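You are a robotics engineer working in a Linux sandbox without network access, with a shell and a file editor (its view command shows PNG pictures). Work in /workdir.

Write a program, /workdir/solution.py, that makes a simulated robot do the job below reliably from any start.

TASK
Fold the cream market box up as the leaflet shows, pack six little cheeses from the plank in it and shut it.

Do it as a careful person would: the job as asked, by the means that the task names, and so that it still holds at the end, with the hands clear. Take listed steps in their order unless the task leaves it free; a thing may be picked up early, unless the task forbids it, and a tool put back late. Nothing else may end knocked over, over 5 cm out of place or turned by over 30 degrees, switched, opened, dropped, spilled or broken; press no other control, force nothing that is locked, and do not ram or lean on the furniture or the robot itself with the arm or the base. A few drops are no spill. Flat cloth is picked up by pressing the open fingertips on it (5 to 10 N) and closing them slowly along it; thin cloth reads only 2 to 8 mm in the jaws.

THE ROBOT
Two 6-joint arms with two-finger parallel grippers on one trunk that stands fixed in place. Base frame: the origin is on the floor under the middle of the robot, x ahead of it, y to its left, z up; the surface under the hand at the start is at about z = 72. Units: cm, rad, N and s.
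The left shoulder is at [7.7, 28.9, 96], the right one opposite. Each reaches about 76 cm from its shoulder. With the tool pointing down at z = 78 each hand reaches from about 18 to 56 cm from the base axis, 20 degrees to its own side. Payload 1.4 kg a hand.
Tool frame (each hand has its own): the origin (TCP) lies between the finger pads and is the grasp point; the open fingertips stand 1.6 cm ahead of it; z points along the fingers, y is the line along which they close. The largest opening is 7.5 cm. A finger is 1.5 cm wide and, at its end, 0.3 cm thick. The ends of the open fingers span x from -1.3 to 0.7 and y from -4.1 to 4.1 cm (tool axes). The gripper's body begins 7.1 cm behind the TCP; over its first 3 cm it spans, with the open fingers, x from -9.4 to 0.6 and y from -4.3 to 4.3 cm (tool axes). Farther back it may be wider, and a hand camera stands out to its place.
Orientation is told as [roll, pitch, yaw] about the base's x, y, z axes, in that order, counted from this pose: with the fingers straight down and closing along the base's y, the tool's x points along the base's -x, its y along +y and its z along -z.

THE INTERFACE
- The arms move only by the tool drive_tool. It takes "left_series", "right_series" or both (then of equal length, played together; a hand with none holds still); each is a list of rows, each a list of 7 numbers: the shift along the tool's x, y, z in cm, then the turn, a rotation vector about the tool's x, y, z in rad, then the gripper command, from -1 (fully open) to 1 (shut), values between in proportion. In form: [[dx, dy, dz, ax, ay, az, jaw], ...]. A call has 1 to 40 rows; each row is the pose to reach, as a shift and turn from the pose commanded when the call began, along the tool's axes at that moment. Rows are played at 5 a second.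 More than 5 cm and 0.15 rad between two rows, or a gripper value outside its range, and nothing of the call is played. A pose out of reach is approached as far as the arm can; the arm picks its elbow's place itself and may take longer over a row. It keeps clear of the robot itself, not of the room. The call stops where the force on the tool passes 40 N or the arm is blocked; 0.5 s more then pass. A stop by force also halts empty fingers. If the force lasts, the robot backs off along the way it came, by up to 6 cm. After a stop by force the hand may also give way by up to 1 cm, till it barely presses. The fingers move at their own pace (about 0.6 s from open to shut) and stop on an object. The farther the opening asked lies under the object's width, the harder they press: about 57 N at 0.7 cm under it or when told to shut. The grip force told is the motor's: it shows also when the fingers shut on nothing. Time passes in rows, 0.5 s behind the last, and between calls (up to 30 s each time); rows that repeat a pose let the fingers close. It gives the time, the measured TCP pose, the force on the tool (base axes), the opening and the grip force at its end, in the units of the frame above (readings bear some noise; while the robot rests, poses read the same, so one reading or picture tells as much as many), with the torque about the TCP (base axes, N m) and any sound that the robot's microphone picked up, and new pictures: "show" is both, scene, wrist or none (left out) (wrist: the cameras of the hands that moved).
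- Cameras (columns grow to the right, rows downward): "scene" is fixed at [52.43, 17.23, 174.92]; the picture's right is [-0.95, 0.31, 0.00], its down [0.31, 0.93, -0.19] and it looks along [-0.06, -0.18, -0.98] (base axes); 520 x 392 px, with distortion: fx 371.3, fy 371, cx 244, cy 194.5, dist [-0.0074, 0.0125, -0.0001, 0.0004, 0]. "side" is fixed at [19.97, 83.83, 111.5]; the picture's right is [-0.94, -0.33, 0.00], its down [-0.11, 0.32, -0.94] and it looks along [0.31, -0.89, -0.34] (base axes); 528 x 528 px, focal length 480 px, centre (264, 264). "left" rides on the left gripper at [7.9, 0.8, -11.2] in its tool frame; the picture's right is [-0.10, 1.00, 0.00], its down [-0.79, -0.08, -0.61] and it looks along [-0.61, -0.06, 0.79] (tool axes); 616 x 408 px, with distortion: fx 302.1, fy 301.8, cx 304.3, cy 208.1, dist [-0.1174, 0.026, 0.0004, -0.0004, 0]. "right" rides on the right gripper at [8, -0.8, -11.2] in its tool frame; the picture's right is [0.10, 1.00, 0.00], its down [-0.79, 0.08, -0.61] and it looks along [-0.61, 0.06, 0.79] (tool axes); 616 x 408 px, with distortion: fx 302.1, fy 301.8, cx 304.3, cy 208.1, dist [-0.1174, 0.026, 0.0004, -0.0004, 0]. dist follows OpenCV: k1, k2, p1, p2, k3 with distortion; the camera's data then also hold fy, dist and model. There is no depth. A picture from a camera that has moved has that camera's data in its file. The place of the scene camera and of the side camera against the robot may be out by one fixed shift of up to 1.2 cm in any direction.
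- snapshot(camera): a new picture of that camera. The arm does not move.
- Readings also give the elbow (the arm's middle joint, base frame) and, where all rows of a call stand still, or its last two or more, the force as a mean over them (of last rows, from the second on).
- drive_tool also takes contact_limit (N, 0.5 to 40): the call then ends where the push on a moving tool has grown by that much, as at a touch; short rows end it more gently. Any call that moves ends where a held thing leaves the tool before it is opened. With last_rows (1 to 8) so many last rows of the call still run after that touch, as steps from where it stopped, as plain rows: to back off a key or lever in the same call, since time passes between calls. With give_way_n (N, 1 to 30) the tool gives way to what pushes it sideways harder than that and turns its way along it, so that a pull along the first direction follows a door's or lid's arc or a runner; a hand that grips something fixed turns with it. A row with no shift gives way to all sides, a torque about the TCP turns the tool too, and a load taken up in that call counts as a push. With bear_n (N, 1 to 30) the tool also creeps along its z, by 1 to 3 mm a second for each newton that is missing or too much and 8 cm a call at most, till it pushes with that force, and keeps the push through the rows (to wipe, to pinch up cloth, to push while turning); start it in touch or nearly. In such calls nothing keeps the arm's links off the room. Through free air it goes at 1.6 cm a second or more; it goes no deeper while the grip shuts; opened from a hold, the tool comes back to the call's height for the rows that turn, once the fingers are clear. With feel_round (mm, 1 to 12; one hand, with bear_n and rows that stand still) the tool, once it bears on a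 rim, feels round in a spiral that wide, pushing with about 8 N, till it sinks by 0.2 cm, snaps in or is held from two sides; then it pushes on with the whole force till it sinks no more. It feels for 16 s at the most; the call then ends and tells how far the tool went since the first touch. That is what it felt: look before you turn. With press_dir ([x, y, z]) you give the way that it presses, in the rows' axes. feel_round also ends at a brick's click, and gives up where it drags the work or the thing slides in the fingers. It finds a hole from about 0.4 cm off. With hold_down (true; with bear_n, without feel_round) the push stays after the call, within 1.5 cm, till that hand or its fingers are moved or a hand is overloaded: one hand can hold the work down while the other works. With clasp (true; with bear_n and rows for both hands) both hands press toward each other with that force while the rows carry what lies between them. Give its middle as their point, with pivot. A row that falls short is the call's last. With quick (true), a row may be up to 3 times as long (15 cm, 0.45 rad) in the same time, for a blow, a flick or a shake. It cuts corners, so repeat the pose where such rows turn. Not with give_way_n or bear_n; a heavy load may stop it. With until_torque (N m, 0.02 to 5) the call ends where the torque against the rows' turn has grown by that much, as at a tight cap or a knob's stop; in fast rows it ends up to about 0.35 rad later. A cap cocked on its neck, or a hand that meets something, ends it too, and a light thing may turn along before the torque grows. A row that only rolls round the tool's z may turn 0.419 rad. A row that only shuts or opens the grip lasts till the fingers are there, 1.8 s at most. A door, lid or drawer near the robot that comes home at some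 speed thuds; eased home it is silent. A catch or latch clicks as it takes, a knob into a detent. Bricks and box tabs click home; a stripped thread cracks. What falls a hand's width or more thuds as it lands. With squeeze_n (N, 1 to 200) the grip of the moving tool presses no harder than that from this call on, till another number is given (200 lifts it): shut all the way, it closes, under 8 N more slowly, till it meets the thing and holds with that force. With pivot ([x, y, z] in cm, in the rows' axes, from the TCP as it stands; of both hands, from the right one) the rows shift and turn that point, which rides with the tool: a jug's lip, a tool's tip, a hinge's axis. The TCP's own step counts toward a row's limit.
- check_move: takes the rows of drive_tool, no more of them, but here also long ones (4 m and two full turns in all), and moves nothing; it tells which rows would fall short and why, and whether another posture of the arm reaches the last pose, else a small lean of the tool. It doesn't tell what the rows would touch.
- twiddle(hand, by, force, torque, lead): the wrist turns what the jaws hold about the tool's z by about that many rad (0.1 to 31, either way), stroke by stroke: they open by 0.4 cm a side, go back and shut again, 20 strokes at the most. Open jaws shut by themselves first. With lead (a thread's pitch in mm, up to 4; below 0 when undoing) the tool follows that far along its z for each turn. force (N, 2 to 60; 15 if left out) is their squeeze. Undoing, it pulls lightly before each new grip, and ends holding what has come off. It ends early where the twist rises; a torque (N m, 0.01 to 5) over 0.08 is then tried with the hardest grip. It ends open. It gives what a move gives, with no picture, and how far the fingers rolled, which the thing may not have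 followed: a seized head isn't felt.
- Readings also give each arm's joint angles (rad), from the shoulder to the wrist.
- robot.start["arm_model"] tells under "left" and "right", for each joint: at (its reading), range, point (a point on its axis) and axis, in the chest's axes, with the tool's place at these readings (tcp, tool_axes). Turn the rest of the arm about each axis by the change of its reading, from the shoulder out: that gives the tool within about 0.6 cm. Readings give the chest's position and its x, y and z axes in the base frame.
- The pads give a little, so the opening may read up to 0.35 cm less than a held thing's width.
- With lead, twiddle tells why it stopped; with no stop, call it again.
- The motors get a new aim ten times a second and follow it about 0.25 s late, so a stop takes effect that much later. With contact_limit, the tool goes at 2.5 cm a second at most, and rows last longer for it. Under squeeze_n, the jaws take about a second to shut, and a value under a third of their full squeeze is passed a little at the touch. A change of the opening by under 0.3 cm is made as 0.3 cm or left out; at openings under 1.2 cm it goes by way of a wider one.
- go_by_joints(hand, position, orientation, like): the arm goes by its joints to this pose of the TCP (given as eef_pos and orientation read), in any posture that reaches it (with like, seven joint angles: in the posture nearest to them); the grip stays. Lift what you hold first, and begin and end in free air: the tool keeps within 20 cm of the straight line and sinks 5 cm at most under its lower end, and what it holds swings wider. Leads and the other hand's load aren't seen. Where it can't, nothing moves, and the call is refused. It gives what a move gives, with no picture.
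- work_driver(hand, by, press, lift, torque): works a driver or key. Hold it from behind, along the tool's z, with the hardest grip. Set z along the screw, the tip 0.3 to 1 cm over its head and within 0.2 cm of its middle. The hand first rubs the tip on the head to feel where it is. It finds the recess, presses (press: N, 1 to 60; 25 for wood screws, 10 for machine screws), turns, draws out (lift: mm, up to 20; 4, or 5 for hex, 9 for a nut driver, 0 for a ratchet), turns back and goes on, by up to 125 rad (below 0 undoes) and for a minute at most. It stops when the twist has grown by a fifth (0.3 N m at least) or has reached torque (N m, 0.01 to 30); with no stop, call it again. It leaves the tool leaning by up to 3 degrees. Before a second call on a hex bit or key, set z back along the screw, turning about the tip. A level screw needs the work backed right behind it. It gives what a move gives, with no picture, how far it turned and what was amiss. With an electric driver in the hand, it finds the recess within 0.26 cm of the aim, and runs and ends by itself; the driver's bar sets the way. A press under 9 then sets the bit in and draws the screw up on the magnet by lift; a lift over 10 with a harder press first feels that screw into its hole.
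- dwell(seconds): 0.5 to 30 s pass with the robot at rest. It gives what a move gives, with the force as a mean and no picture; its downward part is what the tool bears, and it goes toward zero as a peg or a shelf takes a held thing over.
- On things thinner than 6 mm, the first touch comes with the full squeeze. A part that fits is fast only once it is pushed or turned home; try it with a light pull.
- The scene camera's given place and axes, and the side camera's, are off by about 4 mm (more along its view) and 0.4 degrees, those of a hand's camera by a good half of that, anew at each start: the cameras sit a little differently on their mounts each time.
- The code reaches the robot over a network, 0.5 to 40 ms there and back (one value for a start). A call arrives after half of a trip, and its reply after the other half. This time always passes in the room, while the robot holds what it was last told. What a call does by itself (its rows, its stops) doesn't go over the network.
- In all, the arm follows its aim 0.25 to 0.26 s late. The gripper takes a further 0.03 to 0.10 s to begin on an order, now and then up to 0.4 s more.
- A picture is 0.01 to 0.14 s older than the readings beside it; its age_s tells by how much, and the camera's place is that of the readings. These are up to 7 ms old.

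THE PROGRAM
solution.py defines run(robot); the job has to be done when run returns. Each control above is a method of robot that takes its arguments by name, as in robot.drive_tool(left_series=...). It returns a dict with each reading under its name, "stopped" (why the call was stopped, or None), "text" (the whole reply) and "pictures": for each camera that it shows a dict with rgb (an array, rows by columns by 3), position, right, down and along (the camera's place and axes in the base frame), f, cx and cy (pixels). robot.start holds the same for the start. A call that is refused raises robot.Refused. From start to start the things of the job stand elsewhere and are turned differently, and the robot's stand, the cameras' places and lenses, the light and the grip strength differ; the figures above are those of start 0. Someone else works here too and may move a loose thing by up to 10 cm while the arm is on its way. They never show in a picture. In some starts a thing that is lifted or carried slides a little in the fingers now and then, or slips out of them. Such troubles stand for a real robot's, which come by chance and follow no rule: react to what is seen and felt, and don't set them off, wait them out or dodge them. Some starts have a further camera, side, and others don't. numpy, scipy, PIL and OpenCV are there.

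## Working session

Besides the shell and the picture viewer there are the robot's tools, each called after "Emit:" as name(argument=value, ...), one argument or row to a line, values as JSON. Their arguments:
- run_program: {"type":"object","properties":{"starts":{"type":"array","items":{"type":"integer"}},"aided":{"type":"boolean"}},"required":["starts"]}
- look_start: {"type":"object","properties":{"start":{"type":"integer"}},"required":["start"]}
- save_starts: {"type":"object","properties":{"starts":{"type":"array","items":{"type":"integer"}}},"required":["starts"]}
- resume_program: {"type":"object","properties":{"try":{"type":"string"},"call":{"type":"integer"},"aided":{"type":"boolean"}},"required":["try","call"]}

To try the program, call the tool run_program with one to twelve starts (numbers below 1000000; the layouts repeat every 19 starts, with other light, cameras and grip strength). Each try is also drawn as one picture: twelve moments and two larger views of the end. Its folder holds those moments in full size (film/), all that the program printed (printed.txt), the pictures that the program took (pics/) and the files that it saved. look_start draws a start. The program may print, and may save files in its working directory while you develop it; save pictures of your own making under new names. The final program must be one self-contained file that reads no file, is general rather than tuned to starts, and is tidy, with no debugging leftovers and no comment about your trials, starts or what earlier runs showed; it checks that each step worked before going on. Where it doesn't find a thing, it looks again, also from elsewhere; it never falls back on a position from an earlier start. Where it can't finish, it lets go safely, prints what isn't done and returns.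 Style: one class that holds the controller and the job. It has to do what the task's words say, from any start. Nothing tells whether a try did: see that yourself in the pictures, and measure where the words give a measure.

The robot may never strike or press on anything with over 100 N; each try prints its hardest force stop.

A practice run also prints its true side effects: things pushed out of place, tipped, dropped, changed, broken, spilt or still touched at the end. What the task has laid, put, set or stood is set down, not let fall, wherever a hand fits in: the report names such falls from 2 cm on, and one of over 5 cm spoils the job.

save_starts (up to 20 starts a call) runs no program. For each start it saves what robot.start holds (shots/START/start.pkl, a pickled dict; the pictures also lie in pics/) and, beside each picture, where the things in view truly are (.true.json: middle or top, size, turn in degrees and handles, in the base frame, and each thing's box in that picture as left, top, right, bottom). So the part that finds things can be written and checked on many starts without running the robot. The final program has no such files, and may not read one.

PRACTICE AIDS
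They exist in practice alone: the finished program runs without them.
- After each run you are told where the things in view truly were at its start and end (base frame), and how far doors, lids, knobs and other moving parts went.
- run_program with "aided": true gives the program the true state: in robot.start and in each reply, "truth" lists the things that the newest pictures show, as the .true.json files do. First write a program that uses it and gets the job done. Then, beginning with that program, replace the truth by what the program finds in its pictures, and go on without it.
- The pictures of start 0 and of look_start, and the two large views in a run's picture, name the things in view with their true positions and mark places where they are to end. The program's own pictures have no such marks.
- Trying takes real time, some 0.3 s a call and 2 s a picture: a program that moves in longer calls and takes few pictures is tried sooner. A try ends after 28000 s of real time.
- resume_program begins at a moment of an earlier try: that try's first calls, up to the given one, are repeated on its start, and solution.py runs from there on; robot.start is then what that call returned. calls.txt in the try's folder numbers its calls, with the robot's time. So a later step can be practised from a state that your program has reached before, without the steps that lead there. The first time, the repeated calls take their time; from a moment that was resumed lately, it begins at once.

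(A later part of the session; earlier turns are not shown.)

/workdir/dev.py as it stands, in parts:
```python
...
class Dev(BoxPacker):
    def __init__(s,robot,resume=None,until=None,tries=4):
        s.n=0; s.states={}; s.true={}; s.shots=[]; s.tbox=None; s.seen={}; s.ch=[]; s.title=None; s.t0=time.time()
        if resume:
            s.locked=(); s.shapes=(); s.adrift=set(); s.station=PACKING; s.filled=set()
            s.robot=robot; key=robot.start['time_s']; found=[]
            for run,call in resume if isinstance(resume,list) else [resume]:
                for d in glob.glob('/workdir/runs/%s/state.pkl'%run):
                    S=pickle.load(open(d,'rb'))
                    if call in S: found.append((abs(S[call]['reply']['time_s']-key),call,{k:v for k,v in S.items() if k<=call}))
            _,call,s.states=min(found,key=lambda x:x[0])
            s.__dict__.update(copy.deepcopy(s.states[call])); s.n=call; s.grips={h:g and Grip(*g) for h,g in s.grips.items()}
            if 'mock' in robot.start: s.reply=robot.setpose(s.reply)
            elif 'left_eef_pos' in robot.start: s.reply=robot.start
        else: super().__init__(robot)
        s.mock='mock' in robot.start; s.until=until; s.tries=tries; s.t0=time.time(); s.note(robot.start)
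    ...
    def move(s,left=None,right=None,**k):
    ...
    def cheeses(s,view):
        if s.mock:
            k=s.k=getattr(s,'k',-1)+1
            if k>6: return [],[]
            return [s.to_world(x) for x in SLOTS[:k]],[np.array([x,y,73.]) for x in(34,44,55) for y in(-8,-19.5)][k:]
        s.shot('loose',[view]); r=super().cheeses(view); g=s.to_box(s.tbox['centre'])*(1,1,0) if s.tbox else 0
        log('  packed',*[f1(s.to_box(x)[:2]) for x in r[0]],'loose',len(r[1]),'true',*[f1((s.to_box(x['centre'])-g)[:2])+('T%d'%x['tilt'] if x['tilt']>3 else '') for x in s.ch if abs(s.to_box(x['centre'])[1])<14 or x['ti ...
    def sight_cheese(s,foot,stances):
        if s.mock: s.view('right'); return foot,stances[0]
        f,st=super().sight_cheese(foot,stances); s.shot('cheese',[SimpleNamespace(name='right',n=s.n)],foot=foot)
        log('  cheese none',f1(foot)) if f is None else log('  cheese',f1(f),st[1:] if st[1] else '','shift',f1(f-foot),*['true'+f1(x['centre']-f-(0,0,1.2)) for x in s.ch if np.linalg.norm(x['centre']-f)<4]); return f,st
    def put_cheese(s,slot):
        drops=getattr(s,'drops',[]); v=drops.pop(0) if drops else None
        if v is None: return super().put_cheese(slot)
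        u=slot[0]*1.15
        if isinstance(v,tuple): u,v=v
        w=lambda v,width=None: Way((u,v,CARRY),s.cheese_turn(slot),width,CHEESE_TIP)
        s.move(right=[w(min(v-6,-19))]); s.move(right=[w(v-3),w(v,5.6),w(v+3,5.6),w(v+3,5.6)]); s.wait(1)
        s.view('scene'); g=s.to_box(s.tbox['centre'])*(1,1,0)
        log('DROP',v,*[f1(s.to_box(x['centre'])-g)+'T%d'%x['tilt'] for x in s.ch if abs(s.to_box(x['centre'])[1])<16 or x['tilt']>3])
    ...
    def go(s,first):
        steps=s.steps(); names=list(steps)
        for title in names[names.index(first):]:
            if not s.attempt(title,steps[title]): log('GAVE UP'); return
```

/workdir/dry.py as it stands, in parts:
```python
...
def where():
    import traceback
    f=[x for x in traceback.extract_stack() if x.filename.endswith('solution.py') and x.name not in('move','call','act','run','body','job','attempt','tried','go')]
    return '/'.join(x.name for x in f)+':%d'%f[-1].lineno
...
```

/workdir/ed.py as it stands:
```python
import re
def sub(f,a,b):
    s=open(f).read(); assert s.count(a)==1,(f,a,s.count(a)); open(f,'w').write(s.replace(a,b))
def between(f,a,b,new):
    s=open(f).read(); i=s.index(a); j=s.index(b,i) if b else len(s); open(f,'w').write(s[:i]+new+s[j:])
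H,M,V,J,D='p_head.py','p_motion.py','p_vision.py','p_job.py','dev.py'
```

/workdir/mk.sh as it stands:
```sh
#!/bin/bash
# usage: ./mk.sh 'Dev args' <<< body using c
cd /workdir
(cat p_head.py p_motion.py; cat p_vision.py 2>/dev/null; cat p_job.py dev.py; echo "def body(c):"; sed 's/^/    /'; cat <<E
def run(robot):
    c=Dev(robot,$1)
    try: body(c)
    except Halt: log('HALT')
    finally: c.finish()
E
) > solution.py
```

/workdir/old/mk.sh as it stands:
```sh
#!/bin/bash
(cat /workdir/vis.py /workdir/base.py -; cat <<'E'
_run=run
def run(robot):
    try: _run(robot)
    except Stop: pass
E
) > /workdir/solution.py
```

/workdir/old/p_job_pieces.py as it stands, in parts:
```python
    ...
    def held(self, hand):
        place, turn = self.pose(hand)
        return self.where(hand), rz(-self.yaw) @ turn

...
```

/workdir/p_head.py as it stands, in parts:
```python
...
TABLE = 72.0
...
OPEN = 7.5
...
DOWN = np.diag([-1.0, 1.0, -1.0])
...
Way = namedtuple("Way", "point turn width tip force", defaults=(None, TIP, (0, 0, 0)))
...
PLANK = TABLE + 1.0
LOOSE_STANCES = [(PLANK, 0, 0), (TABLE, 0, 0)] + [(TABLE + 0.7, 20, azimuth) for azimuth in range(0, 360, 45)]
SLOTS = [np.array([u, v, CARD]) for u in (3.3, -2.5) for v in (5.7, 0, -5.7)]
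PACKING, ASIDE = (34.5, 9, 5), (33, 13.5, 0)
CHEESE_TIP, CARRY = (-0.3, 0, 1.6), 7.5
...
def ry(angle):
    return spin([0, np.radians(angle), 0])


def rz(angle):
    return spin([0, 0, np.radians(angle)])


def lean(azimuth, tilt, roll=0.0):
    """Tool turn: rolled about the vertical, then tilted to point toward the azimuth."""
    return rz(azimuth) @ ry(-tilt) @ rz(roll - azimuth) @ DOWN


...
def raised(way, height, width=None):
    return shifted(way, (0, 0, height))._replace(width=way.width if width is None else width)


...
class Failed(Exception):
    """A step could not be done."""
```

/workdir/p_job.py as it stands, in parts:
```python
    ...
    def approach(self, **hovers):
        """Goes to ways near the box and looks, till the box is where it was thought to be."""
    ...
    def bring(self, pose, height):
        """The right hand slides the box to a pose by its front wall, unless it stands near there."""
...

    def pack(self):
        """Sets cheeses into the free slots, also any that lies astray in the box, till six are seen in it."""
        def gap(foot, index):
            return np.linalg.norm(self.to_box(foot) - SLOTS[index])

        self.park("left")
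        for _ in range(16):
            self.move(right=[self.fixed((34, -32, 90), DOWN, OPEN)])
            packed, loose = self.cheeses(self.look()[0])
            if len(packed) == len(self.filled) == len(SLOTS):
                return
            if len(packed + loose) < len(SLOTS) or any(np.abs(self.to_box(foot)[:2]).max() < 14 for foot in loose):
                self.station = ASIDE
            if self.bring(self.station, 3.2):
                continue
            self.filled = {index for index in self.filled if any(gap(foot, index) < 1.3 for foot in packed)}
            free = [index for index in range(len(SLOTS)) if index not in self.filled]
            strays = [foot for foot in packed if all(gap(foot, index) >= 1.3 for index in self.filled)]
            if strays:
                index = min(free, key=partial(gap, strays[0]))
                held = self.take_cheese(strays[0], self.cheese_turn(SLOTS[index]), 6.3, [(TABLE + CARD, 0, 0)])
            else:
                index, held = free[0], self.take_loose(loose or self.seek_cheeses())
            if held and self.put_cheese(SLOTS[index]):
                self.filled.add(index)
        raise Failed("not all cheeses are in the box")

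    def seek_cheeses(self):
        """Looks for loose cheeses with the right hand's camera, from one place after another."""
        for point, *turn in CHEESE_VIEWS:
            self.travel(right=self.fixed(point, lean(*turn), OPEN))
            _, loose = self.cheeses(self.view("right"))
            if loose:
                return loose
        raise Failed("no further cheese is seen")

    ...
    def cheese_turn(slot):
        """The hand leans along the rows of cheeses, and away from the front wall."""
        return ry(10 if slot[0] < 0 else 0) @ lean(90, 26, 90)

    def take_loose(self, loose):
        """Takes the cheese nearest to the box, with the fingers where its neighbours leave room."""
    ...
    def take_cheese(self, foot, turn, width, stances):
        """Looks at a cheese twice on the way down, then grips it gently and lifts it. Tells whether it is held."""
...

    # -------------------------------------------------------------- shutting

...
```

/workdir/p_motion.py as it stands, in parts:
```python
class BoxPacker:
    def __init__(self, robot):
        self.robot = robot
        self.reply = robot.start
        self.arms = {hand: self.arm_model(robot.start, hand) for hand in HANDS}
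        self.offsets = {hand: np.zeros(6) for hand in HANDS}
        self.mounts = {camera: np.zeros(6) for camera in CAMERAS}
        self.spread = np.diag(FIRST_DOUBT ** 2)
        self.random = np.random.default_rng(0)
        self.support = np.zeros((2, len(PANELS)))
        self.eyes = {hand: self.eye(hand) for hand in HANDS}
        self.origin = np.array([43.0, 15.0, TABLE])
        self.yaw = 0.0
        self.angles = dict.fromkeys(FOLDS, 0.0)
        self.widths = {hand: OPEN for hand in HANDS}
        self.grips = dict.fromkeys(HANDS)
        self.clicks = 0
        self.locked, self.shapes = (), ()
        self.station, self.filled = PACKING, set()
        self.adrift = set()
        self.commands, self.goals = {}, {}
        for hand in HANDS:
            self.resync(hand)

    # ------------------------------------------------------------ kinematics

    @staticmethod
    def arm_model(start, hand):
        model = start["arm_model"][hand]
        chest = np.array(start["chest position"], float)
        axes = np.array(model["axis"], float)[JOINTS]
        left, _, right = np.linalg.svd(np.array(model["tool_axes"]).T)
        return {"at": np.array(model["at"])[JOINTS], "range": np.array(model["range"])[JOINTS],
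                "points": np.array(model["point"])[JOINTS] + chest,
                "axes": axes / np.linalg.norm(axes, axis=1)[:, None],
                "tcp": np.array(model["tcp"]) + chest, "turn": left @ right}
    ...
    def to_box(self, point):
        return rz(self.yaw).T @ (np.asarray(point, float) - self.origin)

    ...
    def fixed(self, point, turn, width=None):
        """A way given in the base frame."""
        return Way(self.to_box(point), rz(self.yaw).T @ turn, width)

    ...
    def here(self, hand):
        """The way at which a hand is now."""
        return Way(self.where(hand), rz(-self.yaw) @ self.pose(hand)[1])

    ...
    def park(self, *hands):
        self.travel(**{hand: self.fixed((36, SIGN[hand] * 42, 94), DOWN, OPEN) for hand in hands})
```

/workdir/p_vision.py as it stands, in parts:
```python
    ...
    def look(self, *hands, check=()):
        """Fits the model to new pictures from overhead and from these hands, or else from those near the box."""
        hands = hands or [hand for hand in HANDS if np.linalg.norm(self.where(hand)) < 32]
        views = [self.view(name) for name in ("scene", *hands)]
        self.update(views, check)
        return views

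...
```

```bash
cd /workdir && grep -E "DROP|packed|cheese |FAILED|!!|carry|take_cheese\+1[3-9]|put_cheese\+1" runs/078_start21/log.txt | cut -c1-170 | sed 's/ B(.*!!/ !!/; s/ d(/ d(/' | awk '!/take_cheese\+15/' | cut -c1-150 | head -130
```

```text
  packed loose 6 true
  cheese (37.5 -9.1 73.0)  shift (-0.6 -0.5 0) true(1.2 0 0)
  cheese (37.5 -9.2 73.0)  shift (0 -0.1 0) true(1.2 0.1 0)
248 take_cheese+13 r(-1.6 -17.3 1.3) d(-0.2 0 0) F(0 0 0) w4.95 B(1.0 -0.2)-1  
DROP -9 (3.6 -13.1 1.9)T19
  packed loose 6 true (3.6 -13.1)T19
263 carry+5 r(-6.6 -4.9 3.5) d(0.3 0.1 0.7) F(0 0 2) w0.87 B(1.7 0)-1  
  packed loose 6 true (8.1 -17.2)T19
  cheese (41.7 -3.5 72.7) (20, 90) shift (-0.3 -0.6 -0.3) true(1.1 -0.2 0)
  cheese (41.8 -3.6 72.7) (20, 90) shift (0.1 -0.1 0) true(1.0 -0.1 0)
273 take_cheese+13 r(8.3 -17.0 1.3) d(0.1 0.1 0.3) F(0 0 1) w4.99 B(1.1 0)-1  
275 put_cheese+11 r(3.7 -16.2 6.8) d(-0.1 -0.2 -0.7) F(0 0 0) w4.99 B(1.1 0)-1  
279 put_cheese+15 r(3.5 5.8 1.8) d(0.2 0.1 0.9) F(-1 -2 2) w4.97 B(1.1 0)-1  
280 put_cheese+18 r(3.5 5.2 8.3) d(-0.3 0 -0.7) F(-1 -1 0) B(1.1 0)-1  
  packed (3.6 5.6) loose 5 true (3.6 5.3)
  cheese (45.8 -9.1 73.0)  shift (-0.4 -0.5 0) true(1.1 -0.1 0)
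  cheese (45.8 -9.2 73.0)  shift (0 -0.1 0) true(1.1 0 0)
288 take_cheese+13 r(12.2 -22.7 1.4) d(0 0.1 0.1) F(0 0 2) w4.97 B(1.1 0)-1  
DROP 1 (3.6 5.3 1.5)T0 (3.8 -1.1 1.5)T0
  packed (3.6 5.4) (3.8 -0.9) loose 4 true (3.6 5.3) (3.8 -1.1)
  cheese (37.3 12.7 72.3)  shift (0 0.1 0) true(1.2 -0.3 0)
  cheese (37.2 12.8 72.3)  shift (0 0.1 0) true(1.3 -0.4 0)
301 take_cheese+13 r(3.8 -0.7 0.8) d(0.1 0 0.2) F(1 -1 1) w4.99 B(1.2 0)-1  
306 put_cheese+15 r(3.2 -0.1 1.0) d(-0.1 -0.1 0.1) F(-1 -2 1) w4.99 B(1.1 -0.1)-1  
307 put_cheese+18 r(3.4 -0.5 8.3) d(-0.4 0 -0.7) F(0 0 0) B(1.1 -0.1)-1  
  packed (3.6 5.4) (3.3 -0.1) loose 4 true (3.6 5.3) (3.2 -0.5)
  cheese (54.0 -9.1 73.0)  shift (-0.4 -0.5 0) true(1.1 -0.3 0)
  cheese (54.1 -9.3 73.0)  shift (0.1 -0.2 0) true(1.0 -0.1 0)
315 take_cheese+13 r(20.6 -22.7 1.6) d(0.1 0.3 0.3) F(1 1 1) w4.97 B(1.2 -0.1)-1  
DROP -14.5 (3.6 5.3 1.5)T0 (3.2 -0.5 1.5)T0 (3.4 -16.0 1.7)T14
  packed (3.6 5.4) (3.3 -0.1) loose 4 true (3.6 5.3) (3.2 -0.5) (3.4 -16.0)T14
  cheese (37.0 -2.5 72.7) (20, 90) shift (-0.2 -0.5 -0.3) true(1.1 0 -0.2)
  cheese (37.0 -2.6 72.7) (20, 90) shift (0 -0.1 0) true(1.1 0.1 -0.2)
328 take_cheese+13 r(3.4 -16.1 1.0) d(0 0.1 0) F(0 -1 1) w4.97 B(1.2 -0.1)-1  
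330 put_cheese+11 r(3.5 -16.0 7.4) d(-0.2 0 -0.1) F(-1 0 -1) w4.97 B(1.2 -0.1)-1  
334 put_cheese+15 r(3.3 -5.6 1.4) d(0 0.1 0.5) F(-1 -2 2) w4.97 B(1.4 -0.2)-0  
335 put_cheese+18 r(3.4 -6.1 8.5) d(-0.4 0.1 -0.5) F(2 1 0) B(1.7 -0.4)+2  
  packed (3.5 5.4) (2.6 -5.5) (3.2 -0.3) loose 3 true (3.6 5.3) (3.2 -0.4) (2.4 -5.6)
  cheese (37.3 -17.6 73.0)  shift (-0.8 -0.6 0) true(1.2 0.1 0)
  cheese (37.3 -17.8 73.0)  shift (0 -0.2 0) true(1.2 0.3 0)
343 take_cheese+13 r(1.7 -31.2 1.5) d(0 0 0.2) F(1 0 2) w4.95 B(1.2 -0.2)-1  
DROP -10.5 (3.6 5.3 1.5)T0 (3.2 -0.4 1.5)T0 (2.4 -5.6 1.5)T0 (-3.5 -12.2 1.2)T0
  packed (3.5 5.4) (2.6 -5.5) (3.2 -0.3) loose 3 true (3.6 5.3) (3.2 -0.4) (2.4 -5.6) (-3.5 -12.2)
  cheese (31.3 0.6 72.0)  shift (-0.2 -0.7 -1.0) true(1.0 0.1 0)
  cheese (31.4 0.5 72.0)  shift (0.1 -0.1 0) true(0.9 0.2 0)
356 take_cheese+13 r(-3.3 -12.5 0.5) d(0 0.1 0.2) F(0 1 0) w5.04 B(1.1 -0.2)-1  
361 put_cheese+15 r(-2.5 5.5 1.3) d(0 -0.2 0) F(-3 -5 1) w5.06 B(1.1 -0.2)-1  
362 put_cheese+18 r(-3.0 5.1 8.2) d(-0.1 -0.2 -0.8) F(0 -1 0) B(1.0 -0.2)-1  
  packed (3.6 5.4) (2.6 -5.5) (3.2 -0.3) (-2.5 5.4) loose 2 true (3.7 5.3) (3.2 -0.4) (2.5 -5.6) (-2.5 5.3)
  cheese (45.5 -17.8 73.0)  shift (-0.8 -0.8 0) true(1.2 0.2 0)
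  cheese (45.4 -17.9 73.0)  shift (0 -0.1 0) true(1.3 0.3 0)
370 take_cheese+13 r(9.7 -31.6 1.3) d(0 0.1 0) F(1 0 1) w4.90 B(1.1 -0.2)-1  
372 put_cheese+11 r(-2.9 -16.2 7.3) d(0 -0.2 -0.2) F(-2 -1 0) w4.90 B(1.1 -0.2)-1  
376 put_cheese+15 r(-2.8 -0.3 1.4) d(-0.3 -0.3 0.1) F(-2 -1 -1) w4.90 B(1.0 -0.2)-1  
377 put_cheese+18 r(-3.3 -0.5 8.5) d(-0.4 -0.1 -0.5) F(0 0 -1) B(1.0 -0.2)-1  
  packed (3.5 5.4) (-2.5 5.3) (2.6 -5.5) (3.5 -0.3) (-2.7 0.2) loose 1 true (3.7 5.3) (3.5 -0.4) (2.5 -5.6) (-2.5 5.3) (-2.7 0.1)
  cheese (53.8 -17.6 73.0)  shift (-0.5 -0.6 0) true(1.1 -0.2 0)
  cheese (53.7 -17.9 73.0)  shift (-0.1 -0.2 0) true(1.2 0.1 0)
385 take_cheese+13 r(17.9 -32.1 1.4) d(0 0.1 0.1) F(0 1 1) w4.88 B(1.1 -0.2)-1  
DROP -4 (3.7 5.3 1.5)T0 (3.5 -0.4 1.5)T0 (2.5 -5.6 1.5)T0 (-2.5 5.3 1.5)T0 (-2.7 0.1 1.5)T0 (-3.5 -5.4 1.5)T0
  packed (3.5 5.4) (-2.7 0) (-3.3 -5.4) (2.6 -5.5) (-2.5 5.3) (3.5 -0.3) loose 0 true (3.7 5.3) (3.5 -0.4) (2.5 -5.6) (-2.5 5.3) (-2.7 0.1) (-3.5 -5.4
  cheese (30.9 7.7 72.3)  shift (-0.1 0 0) true(1.0 -0.2 0)
  cheese none (30.9 7.7 72.3)
  packed (3.6 5.4) (-2.7 0) (-3.4 -5.4) (2.4 -5.5) (-2.5 5.3) (3.3 -0.3) loose 0 true (3.7 5.3) (3.5 -0.4) (2.5 -5.6) (-2.5 5.3) (-2.7 0.1) (-3.5 -5.4
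  cheese (31.0 7.7 72.3)  shift (0.2 0.1 0) true(0.9 -0.2 0)
  cheese none (31.0 7.7 72.3)
  packed (3.6 5.4) (-2.7 0) (-3.4 -5.4) (-2.5 5.3) (2.6 -5.5) (3.3 -0.3) loose 0 true (3.7 5.3) (3.5 -0.4) (2.5 -5.6) (-2.5 5.3) (-2.7 0.1) (-3.5 -5.4
  cheese (30.9 7.6 72.3)  shift (0 0 0) true(1.0 -0.1 0)
  cheese none (30.9 7.6 72.3)
  packed (3.6 5.4) (-2.7 0) (-3.4 -5.4) (-2.5 5.3) (2.6 -5.5) (3.3 -0.3) loose 0 true (3.7 5.3) (3.5 -0.4) (2.5 -5.6) (-2.5 5.3) (-2.7 0.1) (-3.5 -5.4
  cheese (31.0 7.7 72.3)  shift (0.2 0 0) true(0.9 -0.2 0)
  cheese none (31.0 7.7 72.3)
  packed (3.5 5.4) (-2.7 0) (-3.4 -5.4) (2.6 -5.5) (-2.5 5.3) (3.3 -0.3) loose 0 true (3.7 5.3) (3.5 -0.4) (2.5 -5.6) (-2.5 5.3) (-2.7 0.1) (-3.5 -5.4
  cheese (31.1 7.7 72.3)  shift (0.2 0 0) true(0.8 -0.2 0)
  cheese (31.1 7.6 72.3)  shift (0 -0.1 0) true(0.8 -0.1 0)
426 take_cheese+13 r(-2.3 -4.8 2.9) d(0.9 0.8 2.3) F(0 -2 7) B(1.0 -0.1)-2  
427 take_cheese+17 r(-3.4 -5.5 7.8) d(-0.1 0 -0.5) F(-1 -1 -1) B(0.8 -0.2)-2  
FAILED pack the cheeses not all cheeses are in the box
  packed (3.9 -5.5) (3.6 5.4) (-2.7 0.2) (-2.7 5.4) (3.3 -0.3) (-3.7 -5.1) loose 0 true (3.7 5.4) (3.5 -0.3) (3.8 -5.7) (-2.5 5.4) (-2.7 0.1) (-3.9 -5
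  cheese (30.3 8.1 72.3)  shift (0.2 0.1 0) true(0.8 -0.2 0)
  cheese (30.3 8.4 72.3)  shift (-0.1 0.4 0) true(0.8 -0.5 0)
444 take_cheese+13 r(-5.0 -4.7 4.9) d(-1.3 0 4.3) F(-1 -7 19) w2.55 B(1.1 -0.2)-1  
445 take_cheese+17 r(-3.8 -4.7 8.2) d(-0.2 0 -0.1) F(0 -1 -1) B(1.0 0.5)-3 WT=90 IW=90 
  packed (3.6 5.4) (-2.7 0.2) (-2.5 5.4) (4.1 -5.5) (3.5 -0.3) (-3.7 -5.1) loose 0 true (3.7 5.3) (3.5 -0.4) (3.8 -5.7) (-2.4 5.4) (-2.7 0.1) (-3.9 -5
  cheese (30.0 9.0 72.3)  shift (0.1 0.2 0) true(0.9 -0.3 0)
  cheese (30.1 9.2 72.3)  shift (0.2 0.2 0) true(0.8 -0.5 0)
453 take_cheese+13 r(-5.1 -4.5 4.9) d(-1.6 0.2 4.3) F(-1 -6 18) w2.58 B(1.2 0)-2  
454 take_cheese+17 r(-3.9 -4.6 8.0) d(-0.3 0.1 -0.3) F(-1 0 0) B(0.9 0.5)-3  
  packed (3.5 5.4) (3.9 -5.5) (-2.7 0.2) (-2.5 5.4) (3.5 -0.3) (-3.6 -5.1) loose 0 true (3.7 5.3) (3.5 -0.4) (3.9 -5.7) (-2.5 5.4) (-2.6 0.2) (-3.7 -5
  cheese (29.6 9.7 72.3)  shift (-0.1 0.3 0) true(1.1 -0.3 0)
  cheese (29.7 10.0 72.3)  shift (0.1 0.3 0) true(1.0 -0.6 0)
462 take_cheese+13 r(-5.2 -4.5 5.0) d(-1.6 0.1 4.4) F(-1 -6 18) w2.05 B(1.2 0)-1  
463 take_cheese+17 r(-4.0 -4.6 8.0) d(-0.4 0 -0.3) F(1 1 0) B(0.8 0.6)-3  
  packed (3.6 5.4) (4.1 -5.5) (-2.5 5.4) (-2.5 0.2) (3.5 -0.3) (-3.6 -5.1) loose 0 true (3.7 5.2) (3.5 -0.5) (4.0 -5.7) (-2.4 5.3) (-2.6 0.1) (-3.7 -5
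  cheese (29.3 10.5 72.3)  shift (0 0.4 0) true(1.0 -0.3 0)
  cheese (29.4 10.8 72.3)  shift (0.1 0.3 0) true(0.9 -0.6 0)
471 take_cheese+13 r(-5.1 -4.0 4.9) d(-1.6 0.5 4.3) F(-2 -6 16) w2.39 B(1.2 0.5)-2  
472 take_cheese+17 r(-3.9 -4.5 8.0) d(-0.3 0 -0.3) F(-1 0 -1) B(0.9 1.0)-4 WT=92 IW=87 
  packed (4.1 -5.1) (3.6 5.9) (-2.5 5.9) (-2.5 0.6) (-3.6 -4.5) (3.5 0.2) loose 0 true (3.8 5.2) (3.5 -0.5) (3.9 -5.8) (-2.3 5.5) (-2.6 0.1) (-3.8 -4.
  cheese (29.2 11.6 72.3)  shift (0.2 0.1 0) true(0.8 -0.2 0)
  cheese (29.3 11.8 72.3)  shift (0.1 0.3 0) true(0.7 -0.4 0)
480 take_cheese+13 r(-2.8 -3.2 3.1) d(0.5 0.9 2.5) F(-1 -1 8) B(1.1 0.5)-3  
481 take_cheese+17 r(-3.3 -4.2 7.9) d(0 0 -0.4) F(0 0 -1) B(0.9 0.4)-4  
  packed (3.6 5.6) (-2.5 5.6) (-2.4 0.5) (4.2 -5.4) (-3.4 -4.9) (3.5 -0.1) loose 0 true (3.7 5.4) (3.6 -0.4) (4.0 -5.6) (-2.4 5.5) (-2.3 0.4) (-3.6 -5
  cheese (28.7 11.8 72.3)  shift (0.1 0.2 0) true(1.0 -0.3 0)
  cheese (28.8 12.1 72.3)  shift (0.1 0.3 0) true(0.9 -0.6 0)
489 take_cheese+13 r(-3.0 -3.7 3.1) d(0.3 0.8 2.5) F(0 -2 7) B(1.1 0.1)-1  
490 take_cheese+17 r(-3.4 -4.6 7.8) d(0 -0.1 -0.5) F(0 0 0) B(0.7 0)-2  
  packed (3.6 5.6) (-2.5 5.9) (4.2 -5.4) (-1.9 0.8) (-1.9 -4.5) (3.6 -0.1) loose 0 true (3.7 5.4) (3.6 -0.4) (4.1 -5.6) (-2.4 5.8) (-2.0 0.7) (-2.1 -4
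  cheese (29.8 12.0 72.3)  shift (0.1 0.1 0) true(0.9 -0.2 0)
  cheese (29.8 12.1 72.3)  shift (0 0.1 0) true(0.9 -0.3 0)
498 take_cheese+13 r(-1.9 -4.1 1.3) d(0 0.2 0.7) F(0 -1 2) w5.08 B(1.2 0)-2  
503 put_cheese+15 r(-2.8 -6.1 1.2) d(-0.3 -0.4 -0.1) F(-1 -1 -1) w5.08 B(1.1 0.1)-2  
504 put_cheese+18 r(-3.0 -6.4 8.4) d(-0.2 -0.3 -0.6) F(0 0 0) B(1.1 0.1)-2  
  packed (3.8 5.6) (-2.5 5.9) (4.5 -5.4) (-1.9 0.8) (-2.7 -6.4) (3.6 -0.1) loose 0 true (3.7 5.3) (3.6 -0.4) (4.3 -5.5) (-2.4 5.8) (-2.0 0.7) (-2.9 -6
```

View /workdir/runs/078_start21/film.png

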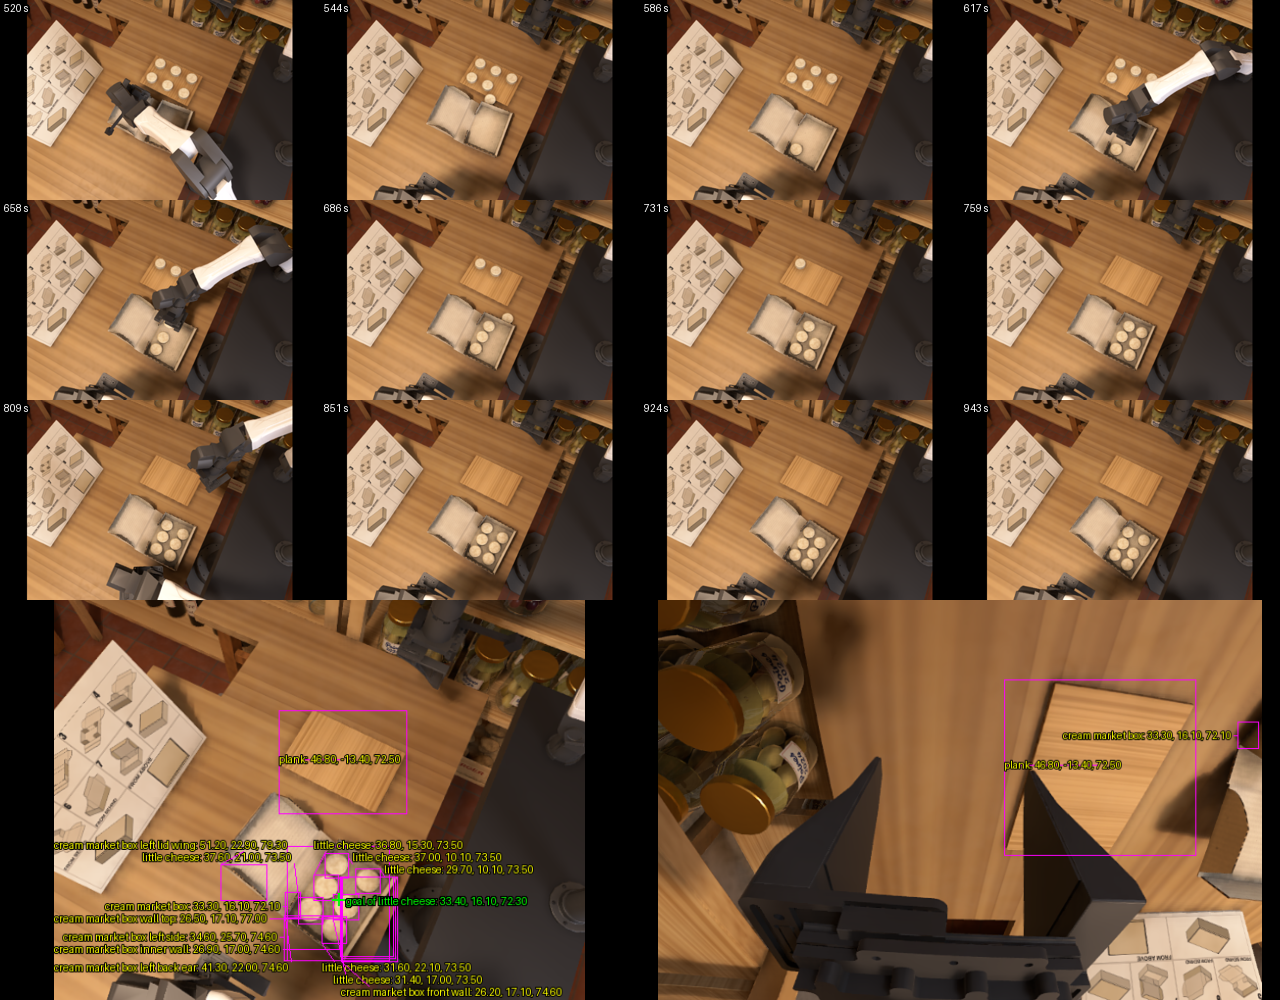

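```bash
cd /workdir && python3 - <<'E'
exec(open('ed.py').read())
sub(M,'''        self.station, self.filled = PACKING, set()
''','''        self.station = PACKING
''')
between(J,'    def pack(self):','    def seek_cheeses','''    def pack(self):
        """Sets cheeses into the free slots, and nudges strays into theirs, till the overhead view shows six in the box."""
        def gap(foot, slot):
            return np.linalg.norm(self.to_box(foot) - slot)

        self.park("left")
        for _ in range(16):
            self.move(right=[self.fixed((34, -32, 90), DOWN, OPEN)])
            packed, loose = self.cheeses(self.look()[0])
            if len(packed) == len(SLOTS):
                return
            if len(packed + loose) < len(SLOTS) or any(np.abs(self.to_box(foot)[:2]).max() < 14 for foot in loose):
                self.station = ASIDE
            if self.bring(self.station, 3.2):
                continue
            homes = [min(SLOTS, key=partial(gap, foot)) for foot in packed]
            strays = [(foot, slot) for foot, slot in zip(packed, homes) if abs((self.to_box(foot) - slot)[1]) > 1.0]
            if strays:
                self.nudge(*strays[0])
            elif self.take_loose(loose or self.seek_cheeses()):
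                self.put_cheese(next(slot for slot in SLOTS if all(slot is not home for home in homes)))
        raise Failed("not all cheeses are in the box")

''')
between(J,'    @staticmethod\n    def cheese_turn','    # -------------------------------------------------------------- shutting','''    def take_cheese(self, loose):
        """Looks twice at the nearest cheese on the way down, grips it gently and lifts it. Tells whether it is held."""
        def room(azimuth):
            tips = foot + np.outer((-4.1, 4.1), rz(azimuth)[:, 1])
            return min([4.0] + [np.linalg.norm(tips - other, axis=1).min() for other in others])

        def way(height, width=OPEN):
            return Way(self.to_box(foot) + (0, 0, height), lean(azimuth, 26, azimuth), width, CHEESE_TIP)

        foot, *others = sorted(loose, key=lambda foot: np.linalg.norm(foot - self.origin))
        bearing = np.degrees(np.arctan2(foot[1] + 30, foot[0] - 6))
        azimuth, stances = max(bearing + np.array([35, 20, 50, 5, 65, -15]), key=room) - self.yaw, STANCES
        for height in (8, 5.5):
            self.move(right=[way(height)])
            (foot, stance), before = self.sight_cheese(foot, stances), foot
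            if foot is None or height < 8 and np.linalg.norm(foot - before) > 1.0:
                self.move(right=[raised(self.here("right"), 4)])
                return False
            stances = [stance]
        self.move(right=[way(3.5), way(0.3)], step=1.5)
        self.move(right=[way(0.3, 0)], squeeze_n=5)
        if self.has_cheese():
            self.move(right=[way(3, 0), way(CARRY + TABLE - foot[2], 0)], step=1.5)
        else:
            self.move(right=[way(0.3)] * 3 + [way(8)], step=1.5)
        return self.has_cheese()

    def has_cheese(self):
        return 4.4 < self.reply["right_grip_width"] < 5.5 and self.widths["right"] == 0

    def put_cheese(self, slot):
        """Carries a cheese in over the right side, lowers it clear of its neighbours and slides it home."""
        above, (low, away) = slot * (1.15, 1, 0) - (0, 0.45, 0), (1.3, 10) if slot[0] < 0 else (0.9, 0)

        def way(spot, z, width=None):
            return Way((*spot[:2], z), ry(away) @ lean(90, 26, 90), width, CHEESE_TIP)

        if self.where("right")[1] < -15:
            self.move(right=[way((above[0], -16), CARRY)])
        if self.has_cheese():
            self.approach(right=partial(way, above, CARRY))
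        if self.has_cheese():
            self.move(right=[way(above, CARRY), way(above, 6), way(above, low + 1.6), way(slot, low)], step=0.9)
            self.move(right=[way(slot, low, 5.7)] * 3 + [way(slot * (1.15, 1, 0), 4.5), way(above, 9)], step=1)

    def nudge(self, foot, slot):
        """Pushes a cheese along its row into a slot, with the fingers a little apart."""
        def way(spot, gap, z):
            return Way((spot[0], spot[1] - gap * toward, z), lean(90, 20, 90), 3.0, CHEESE_TIP)

        start = self.to_box(foot)
        toward = np.sign(slot[1] - start[1])
        self.move(right=[way((start[0], -16), 0, 9), way(start, 4, 8)])
        self.move(right=[way(start, 4, 1.2), way(slot, 3.2, 1.2), way(slot, 4, 2), way(slot, 4, 9)], step=0.7)

''')
sub(J,'self.take_loose(loose or','self.take_cheese(loose or')
sub(H,'LOOSE_STANCES','STANCES')
sub(D,"w=lambda v,width=None: Way((u,v,CARRY),s.cheese_turn(slot),width,CHEESE_TIP)","w=lambda v,width=None: Way((u,v,CARRY),ry(10*(u<0))@lean(90,26,90),width,CHEESE_TIP)")
sub(D,"s.station=PACKING; s.filled=set()","s.station=PACKING")
E
./mk.sh 'tries=3' <<< "c.run()"; python3 dry.py 0 1 | tail -8
./mk.sh 'resume=("074_start21",239),until="pack the cheeses",tries=2' <<'E'
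c.drops=[(3.8,5),(3.8,-0.3),(3.8,-5.8),(-2.9,4),(-2.9,-1.5),(-2.9,-7)]
c.go("pack the cheeses")
E
```

```text
The box is folded, packed and shut.
dry ok
shut:1322 359 arms 0.2 tip-tip @9;
shut:1323 360 arms -0.1 tip-tip @1;
```

Emit:
resume_program(
  try="074_start21",
  call=239,
  aided=true,
)

```text
start 21: the program ran to its end; ended at 1072 s after 273 calls; force stops 0; side effects: crottin was dropped, not set down; crottin was dropped, not set down; crottin was dropped, not set down; crottin was dropped, not set down; crottin was dropped, not set down; little cheese was let fall 7 cm into its place; picture: runs/079_start21/film.png
truly, at the start (base frame, cm): cream market box middle [41.8, 14.7, 72.1], turned -87.0 degrees; little cheese middle [38.7, -9.1, 74.2], turned -60.0 degrees; cream market box inside top [42.0, 14.7, 72.3], turned -87.0 degrees; little cheese middle [46.7, -17.6, 74.2], turned 118.0 degrees; little cheese middle [38.5, -17.5, 74.2], turned -6.0 degrees; little cheese middle [46.9, -9.2, 74.2], turned -163.0 degrees; little cheese middle [55.1, -9.4, 74.2], turned -57.0 degrees; little cheese middle [54.9, -17.8, 74.2], turned 65.0 degrees; cream market box front wall middle [32.2, 14.2, 72.1], turned to -0.0 degrees (shut 90.0, open 0.0); cream market box wall top middle [29.4, 14.0, 72.1], turned to 0.0 degrees (shut 90.0, open 0.0); cream market box inner wall middle [26.7, 13.9, 72.1], turned to 0.0 degrees (shut 90.0, open 0.0); cream market box right front ear middle [32.8, 2.1, 72.1], turned to -0.0 degrees (shut 90.0, open 0.0); cream market box right side middle [42.5, 2.6, 72.1], turned to 0.0 degrees (shut 90.0, open 0.0); cream market box left front ear middle [31.4, 26.3, 72.1], turned to -0.0 degrees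 (shut 90.0, open 0.0); cream market box left side middle [41.2, 26.8, 72.1], turned to -0.0 degrees (shut 90.0, open 0.0); cream market box back wall middle [51.5, 15.2, 72.1], turned to -0.0 degrees (shut 90.0, open 0.0)
truly, at the end (base frame, cm): cream market box middle [34.1, 15.2, 72.1], turned -91.0 degrees; little cheese middle [36.8, 14.2, 73.5], turned -42.0 degrees; cream market box inside top [34.3, 15.2, 72.3], turned -91.0 degrees; little cheese middle [38.5, 10.7, 74.8], turned -173.0 degrees; little cheese middle [37.9, 8.0, 74.8], turned 9.0 degrees; little cheese middle [30.9, 15.0, 73.5], turned 33.0 degrees; little cheese middle [31.1, 9.9, 73.5], turned 178.0 degrees; little cheese middle [31.1, 3.0, 73.2], turned -127.0 degrees; cream market box left side middle [34.3, 24.9, 74.6], turned to 89.0 degrees (shut 90.0, open 0.0); cream market box left back ear middle [41.4, 22.1, 74.6], turned to 82.7 degrees (shut 90.0, open 0.0); cream market box left lid wing middle [51.3, 24.0, 79.0], turned to 91.6 degrees (shut 90.0, open 0.0); plank middle [46.8, -13.4, 72.5], turned -91.0 degrees; cream market box right side middle [33.9, 5.6, 74.6], turned to 89.8 degrees (shut 90.0, open 0.0); cream market box wall top middle [27.2, 15.4, 77.1], turned to 79.6 degrees (shut 90.0, open 0.0); cream market box inner wall middle [27.6, 15.4, 74.8], turned to 99.4 degrees (shut 90.0, open 0.0); cream market box front wall middle [26.9, 15.4, 74.6], turned to 89.5 degrees (shut 90.0, open 0.0)
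truly, parts that move: cream market box front wall turns from 90 (shut) to 0 (open) degrees: -0 at the start, -0 to 89.9 on the way, 89.5 at the end; cream market box wall top turns from 90 (shut) to 0 (open) degrees: 0 at the start, 0 to 86.8 on the way, 79.6 at the end; cream market box inner wall turns from 90 (shut) to 0 (open) degrees: 0 at the start, 0 to 100.4 on the way, 99.4 at the end; cream market box right front ear turns from 90 (shut) to 0 (open) degrees: -0 at the start, -0 to 89.6 on the way, 89.6 at the end; cream market box right side turns from 90 (shut) to 0 (open) degrees: 0 at the start, 0 to 89.8 on the way, 89.8 at the end; cream market box left front ear turns from 90 (shut) to 0 (open) degrees: -0 at the start, -0 to -0 on the way, -0 at the end; cream market box left side turns from 90 (shut) to 0 (open) degrees: -0 at the start, -0 to 89 on the way, 89 at the end; cream market box back wall turns from 90 (shut) to 0 (open) degrees: -0 at the start, -0 to 29.2 on the way, 26.6 at the end
Failed to pack the cheeses: not all cheeses are in the box.
Failed to pack the cheeses: not all cheeses are in the box.
```

```bash
cd /workdir && grep -E "DROP|packed|FAILED|!!|nudge" runs/079_start21/log.txt | cut -c1-190 | head -48
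```

```text
  packed loose 6 true
DROP 5 (3.9 2.1 1.5)T0
  packed (3.8 2.3) loose 5 true (3.9 2.1)
256 nudge+7 r(3.9 6.1 8.4) d(0.2 -0.1 0.4) F(0 0 0) B(1.0 -0.2)-1  
257 nudge+8 r(3.2 3.8 8.3) d(-0.1 -0.2 -0.7) F(-2 -3 -1) B(0.5 -1.5)-2  
  packed (3.3 1.2) loose 5 true (3.4 0.9)
260 nudge+7 r(3.1 5.4 8.2) d(-0.2 0.2 0.2) F(-4 -3 0) B(0.9 -0.2)-1  
261 nudge+8 r(3.1 3.8 8.3) d(-0.2 -0.2 -0.7) F(0 -1 -1) B(0.9 -0.5)-1  
  packed (2.9 -0.1) loose 5 true (3.0 -0.4)
DROP -0.3 (3.0 -0.4 1.5)T0 (4.2 -5.7 2.8)T96
  packed (2.9 -0.1) (4.5 -5.7) loose 4 true (3.0 -0.4) (4.2 -5.7)T96
DROP -5.8 (3.0 -0.4 1.5)T0 (4.4 -4.2 2.8)T87 (3.6 -6.8 2.8)T96
  packed (2.9 -0.1) (3.9 -6.1) loose 3 true (3.0 -0.4) (4.4 -4.2)T87 (3.6 -6.8)T96
  packed (3.0 -0.1) (4.2 -6.0) loose 3 true (3.0 -0.3) (4.4 -4.2)T87 (3.6 -6.8)T96
DROP 4 (3.0 -0.3 1.5)T0 (4.4 -4.2 2.8)T87 (3.6 -6.8 2.8)T96 (-3.1 1.8 1.5)T0
  packed (2.7 -0.1) (-3.4 1.8) (3.6 -6.0) loose 2 true (3.0 -0.3) (4.4 -4.2)T87 (3.6 -6.8)T96 (-3.1 1.8)
315 nudge+7 r(-3.5 5.6 8.0) d(-0.1 -0.2 0) F(-2 -5 0) B(0.9 0)-2  
316 nudge+8 r(-2.8 3.9 8.2) d(-0.3 -0.1 -0.8) F(-2 -1 0) B(0.9 0)-1  
  packed (2.7 -0.1) (-3.1 -0.3) (3.6 -6.1) loose 2 true (3.0 -0.4) (4.4 -4.3)T87 (3.6 -6.8)T96 (-3.0 -0.4)
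DROP -1.5 (3.0 -0.3 1.5)T0 (4.4 -4.2 2.9)T87 (3.6 -6.8 2.8)T96 (-3.0 -0.3 1.5)T0 (-4.0 -7.1 2.7)T135
  packed (-3.9 -6.9) (-3.1 -0.3) (2.7 -0.1) (3.8 -6.0) loose 1 true (3.0 -0.3) (4.4 -4.2)T87 (3.6 -6.8)T96 (-3.0 -0.3) (-4.0 -7.1)T135
332 nudge+7 r(-4.1 -11.0 8.2) d(-0.2 -0.1 0.2) F(-1 -2 0) w2.85 B(0.9 0)-1  
333 nudge+8 r(-2.5 -9.9 8.4) d(0 -0.2 -0.6) F(0 0 0) w2.85 B(1.5 1.5)-1  
  packed (-3.9 -6.7) (-3.1 -0.4) (2.7 -0.1) (3.9 -6.0) loose 1 true (3.0 -0.3) (4.4 -4.1)T87 (3.6 -6.8)T96 (-3.0 -0.4) (-3.9 -6.7)T180
336 nudge+7 r(-4.1 -10.9 8.0) d(-0.2 -0.2 0) F(-1 -2 -1) B(0.9 -0.1)-2  
337 nudge+8 r(-2.7 -9.8 8.5) d(-0.2 -0.1 -0.5) F(0 0 0) B(1.5 1.4)-2  
  packed (-3.9 -6.7) (-3.1 -0.4) (2.7 -0.1) (3.9 -5.8) loose 1 true (3.0 -0.3) (4.4 -4.2)T87 (3.7 -6.9)T96 (-3.0 -0.5) (-3.9 -6.7)T180
340 nudge+7 r(-3.9 -10.8 8.1) d(0 0 0.1) F(0 1 0) B(0.9 -0.1)-2  
341 nudge+8 r(-2.6 -9.9 8.3) d(-0.1 -0.2 -0.7) F(0 -1 -1) B(1.6 1.5)-1  
  packed (-3.7 -6.9) (-3.3 -0.6) (2.7 -0.3) (4.1 -5.8) loose 1 true (2.9 -0.3) (4.4 -4.3)T87 (3.7 -6.9)T96 (-3.1 -0.5) (-3.9 -6.8)T180
  packed (-3.7 -6.9) (-3.1 -0.6) (2.7 -0.3) (3.9 -6.3) loose 1 true (2.9 -0.4) (4.5 -4.2)T87 (3.6 -6.9)T96 (-3.1 -0.6) (-4.0 -6.9)T180
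356 nudge+7 r(-3.6 -10.8 8.0) d(0.2 0.1 0) F(1 1 -1) B(1.1 -0.1)-1  
357 nudge+8 r(-2.6 -9.8 8.5) d(-0.1 -0.1 -0.5) F(-1 -2 0) B(1.9 1.7)-1  
  packed (-3.7 -6.9) (-3.1 -0.7) (2.9 -0.4) (4.4 -6.0) loose 1 true (2.9 -0.5) (4.5 -4.3)T87 (3.6 -6.9)T96 (-3.1 -0.7) (-4.0 -6.9)T180
360 nudge+7 r(-4.0 -11.0 8.0) d(-0.2 -0.1 0) F(-1 -2 -1) B(1.2 -0.1)-2  
361 nudge+8 r(-2.8 -9.9 8.6) d(-0.3 -0.2 -0.4) F(0 1 -2) B(2.0 1.8)-1  
  packed (-3.6 -6.9) (-3.1 -0.7) (2.9 -0.6) (4.1 -6.1) loose 1 true (2.9 -0.6) (4.4 -4.4)T87 (3.7 -7.1)T96 (-3.2 -0.7) (-3.9 -6.8)T180
FAILED pack the cheeses not all cheeses are in the box
  packed (-3.6 -6.9) (-3.1 -0.9) (2.7 -0.6) (4.2 -6.4) loose 1 true (2.9 -0.7) (4.5 -4.4)T88 (3.7 -7.1)T96 (-3.1 -0.8) (-3.8 -6.9)T180
385 nudge+7 r(-3.8 -10.5 8.0) d(-0.2 0.4 0) F(-1 -2 1) B(1.1 -0.1)-1  
386 nudge+8 r(-2.8 -9.9 8.4) d(-0.3 -0.2 -0.6) F(-1 0 0) B(1.8 1.6)-1  
  packed (-2.7 -6.1) (-2.2 -0.1) (3.6 0.2) (5.3 -5.2) loose 1 true (2.9 -0.7) (4.5 -4.4)T88 (3.7 -7.1)T96 (-3.1 -0.9) (-3.8 -6.9)T180
DROP -7 (2.9 -0.7 1.5)T0 (4.5 -4.4 2.9)T88 (3.7 -7.1 2.8)T96 (-3.1 -0.9 1.5)T0 (-3.8 -6.9 1.5)T180 (-3.6 -14.8 1.3)T179
  packed (-2.7 -6.9) (-2.2 -0.9) (3.6 -0.6) (5.0 -6.1) loose 1 true (2.9 -0.7) (4.4 -4.5)T88 (3.6 -7.1)T96 (-3.1 -0.9) (-3.9 -6.9)T180 (-3.8 -14.8)T180
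402 nudge+7 r(-2.7 -10.7 8.3) d(0 0.2 0.3) F(-2 -2 0) B(2.1 -0.1)-2  
403 nudge+8 r(-2.6 -9.9 8.4) d(-0.1 -0.2 -0.6) F(-1 1 0) B(2.6 1.6)-2  
  packed (-2.7 -6.1) (-2.4 -0.3) (3.6 0) (5.0 -5.5) loose 1 true (2.8 -0.9) (4.5 -4.5)T87 (3.8 -7.2)T96 (-3.2 -1.1) (-3.8 -6.9)T180 (-4.0 -16.5)T180
  packed (-3.6 -6.9) (-3.3 -1.0) (2.7 -0.7) (4.2 -6.3) loose 1 true (2.8 -0.8) (4.2 -4.5)T88 (3.8 -7.2)T96 (-3.2 -1.0) (-3.8 -6.9)T180 (-2.6 -13.2)T180
```

```bash
cd /workdir && python3 - <<'E'
exec(open('ed.py').read())
between(J,'            homes = [min(SLOTS','        raise Failed("not all cheeses','''            homes = [min(SLOTS, key=partial(gap, foot)) for foot in packed]
            free = next(slot for slot in SLOTS if all(slot is not home for home in homes))
            strays = [(foot, home) for foot, home in zip(packed, homes) if home[0] == free[0] and gap(foot, free) < 4.6]
            if strays:
                self.nudge(*strays[0])
            elif self.take_cheese(loose or self.seek_cheeses()):
                self.put_cheese(free)
''')
sub(J,'"""Sets cheeses into the free slots, and nudges strays into theirs, till the overhead view shows six in the box."""','"""Sets cheeses into the free slots, and nudges aside any in the way, till six are seen in the box."""')
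E
./mk.sh 'resume=("074_start21",239),tries=2' <<'E'
c.drops=[(3.8,6.3),None,(3.8,-0.8),(-2.9,3.5),None,(-2.9,-0.7),None,None]
c.go("pack the cheeses")
E
```

```text
(no output)
```

Emit:
resume_program(
  try="074_start21",
  call=239,
  aided=true,
)

```text
start 21: the program ran to its end; ended at 830 s after 172 calls; force stops 0; side effects: crottin was dropped, not set down; crottin was dropped, not set down; crottin was dropped, not set down; little cheese was let fall 7 cm into its place; little cheese was let fall 7 cm into its place; little cheese was let fall 5 cm into its place; picture: runs/080_start21/film.png
truly, at the start (base frame, cm): cream market box middle [41.8, 14.7, 72.1], turned -87.0 degrees; little cheese middle [38.7, -9.1, 74.2], turned -60.0 degrees; cream market box inside top [42.0, 14.7, 72.3], turned -87.0 degrees; little cheese middle [46.7, -17.6, 74.2], turned 118.0 degrees; little cheese middle [38.5, -17.5, 74.2], turned -6.0 degrees; little cheese middle [46.9, -9.2, 74.2], turned -163.0 degrees; little cheese middle [55.1, -9.4, 74.2], turned -57.0 degrees; little cheese middle [54.9, -17.8, 74.2], turned 65.0 degrees; cream market box front wall middle [32.2, 14.2, 72.1], turned to -0.0 degrees (shut 90.0, open 0.0); cream market box wall top middle [29.4, 14.0, 72.1], turned to 0.0 degrees (shut 90.0, open 0.0); cream market box inner wall middle [26.7, 13.9, 72.1], turned to 0.0 degrees (shut 90.0, open 0.0); cream market box right front ear middle [32.8, 2.1, 72.1], turned to -0.0 degrees (shut 90.0, open 0.0); cream market box right side middle [42.5, 2.6, 72.1], turned to 0.0 degrees (shut 90.0, open 0.0); cream market box left front ear middle [31.4, 26.3, 72.1], turned to -0.0 degrees (shut 90.0, open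 0.0); cream market box left side middle [41.2, 26.8, 72.1], turned to -0.0 degrees (shut 90.0, open 0.0); cream market box back wall middle [51.5, 15.2, 72.1], turned to -0.0 degrees (shut 90.0, open 0.0)
truly, at the end (base frame, cm): cream market box middle [41.5, 7.2, 72.1], turned -68.0 degrees; little cheese middle [43.0, 13.3, 73.5], turned -13.0 degrees; cream market box inside top [41.6, 7.3, 72.3], turned -68.0 degrees; little cheese middle [46.3, 2.9, 73.5], turned -131.0 degrees; little cheese middle [38.9, 6.2, 73.5], turned -8.0 degrees; little cheese middle [44.5, 8.4, 73.5], turned 49.0 degrees; little cheese middle [40.8, -0.2, 73.5], turned -144.0 degrees; little cheese middle [37.0, 11.9, 73.5], turned 127.0 degrees; cream market box wall top middle [35.1, 4.7, 77.1], turned to 84.9 degrees (shut 90.0, open 0.0); plank middle [46.8, -13.4, 72.5], turned -91.0 degrees; cream market box right side middle [45.0, -1.8, 74.6], turned to 89.5 degrees (shut 90.0, open 0.0); cream market box right lid wing middle [45.3, -1.2, 75.1], turned to 87.9 degrees (shut 90.0, open 0.0); cream market box front wall middle [34.8, 4.6, 74.6], turned to 89.4 degrees (shut 90.0, open 0.0); cream market box inner wall middle [35.5, 4.8, 74.7], turned to 94.2 degrees (shut 90.0, open 0.0); cream market box lid flap middle [35.9, 5.0, 74.8], turned to 86.3 degrees (shut 90.0, open 0.0); cream market box left side middle [37.9, 16.2, 74.6], turned to 89.5 degrees (shut 90.0, open 0.0)
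truly, parts that move: cream market box front wall turns from 90 (shut) to 0 (open) degrees: -0 at the start, -0 to 89.5 on the way, 89.4 at the end; cream market box wall top turns from 90 (shut) to 0 (open) degrees: 0 at the start, 0 to 86.5 on the way, 84.9 at the end; cream market box inner wall turns from 90 (shut) to 0 (open) degrees: 0 at the start, 0 to 94.6 on the way, 94.2 at the end; cream market box right front ear turns from 90 (shut) to 0 (open) degrees: -0 at the start, -0 to 89.6 on the way, 89.6 at the end; cream market box right side turns from 90 (shut) to 0 (open) degrees: 0 at the start, 0 to 89.5 on the way, 89.5 at the end; cream market box left front ear turns from 90 (shut) to 0 (open) degrees: -0 at the start, -0 to -0 on the way, -0 at the end; cream market box left side turns from 90 (shut) to 0 (open) degrees: -0 at the start, -0 to 89.5 on the way, 89.5 at the end; cream market box back wall turns from 90 (shut) to 0 (open) degrees: -0 at the start, -0 to 90.5 on the way, 87.5 at the end
Failed to pack the cheeses: stopped in row 5 (right hand): the held thing left the tool; the commanded pose is now the measured one.
```

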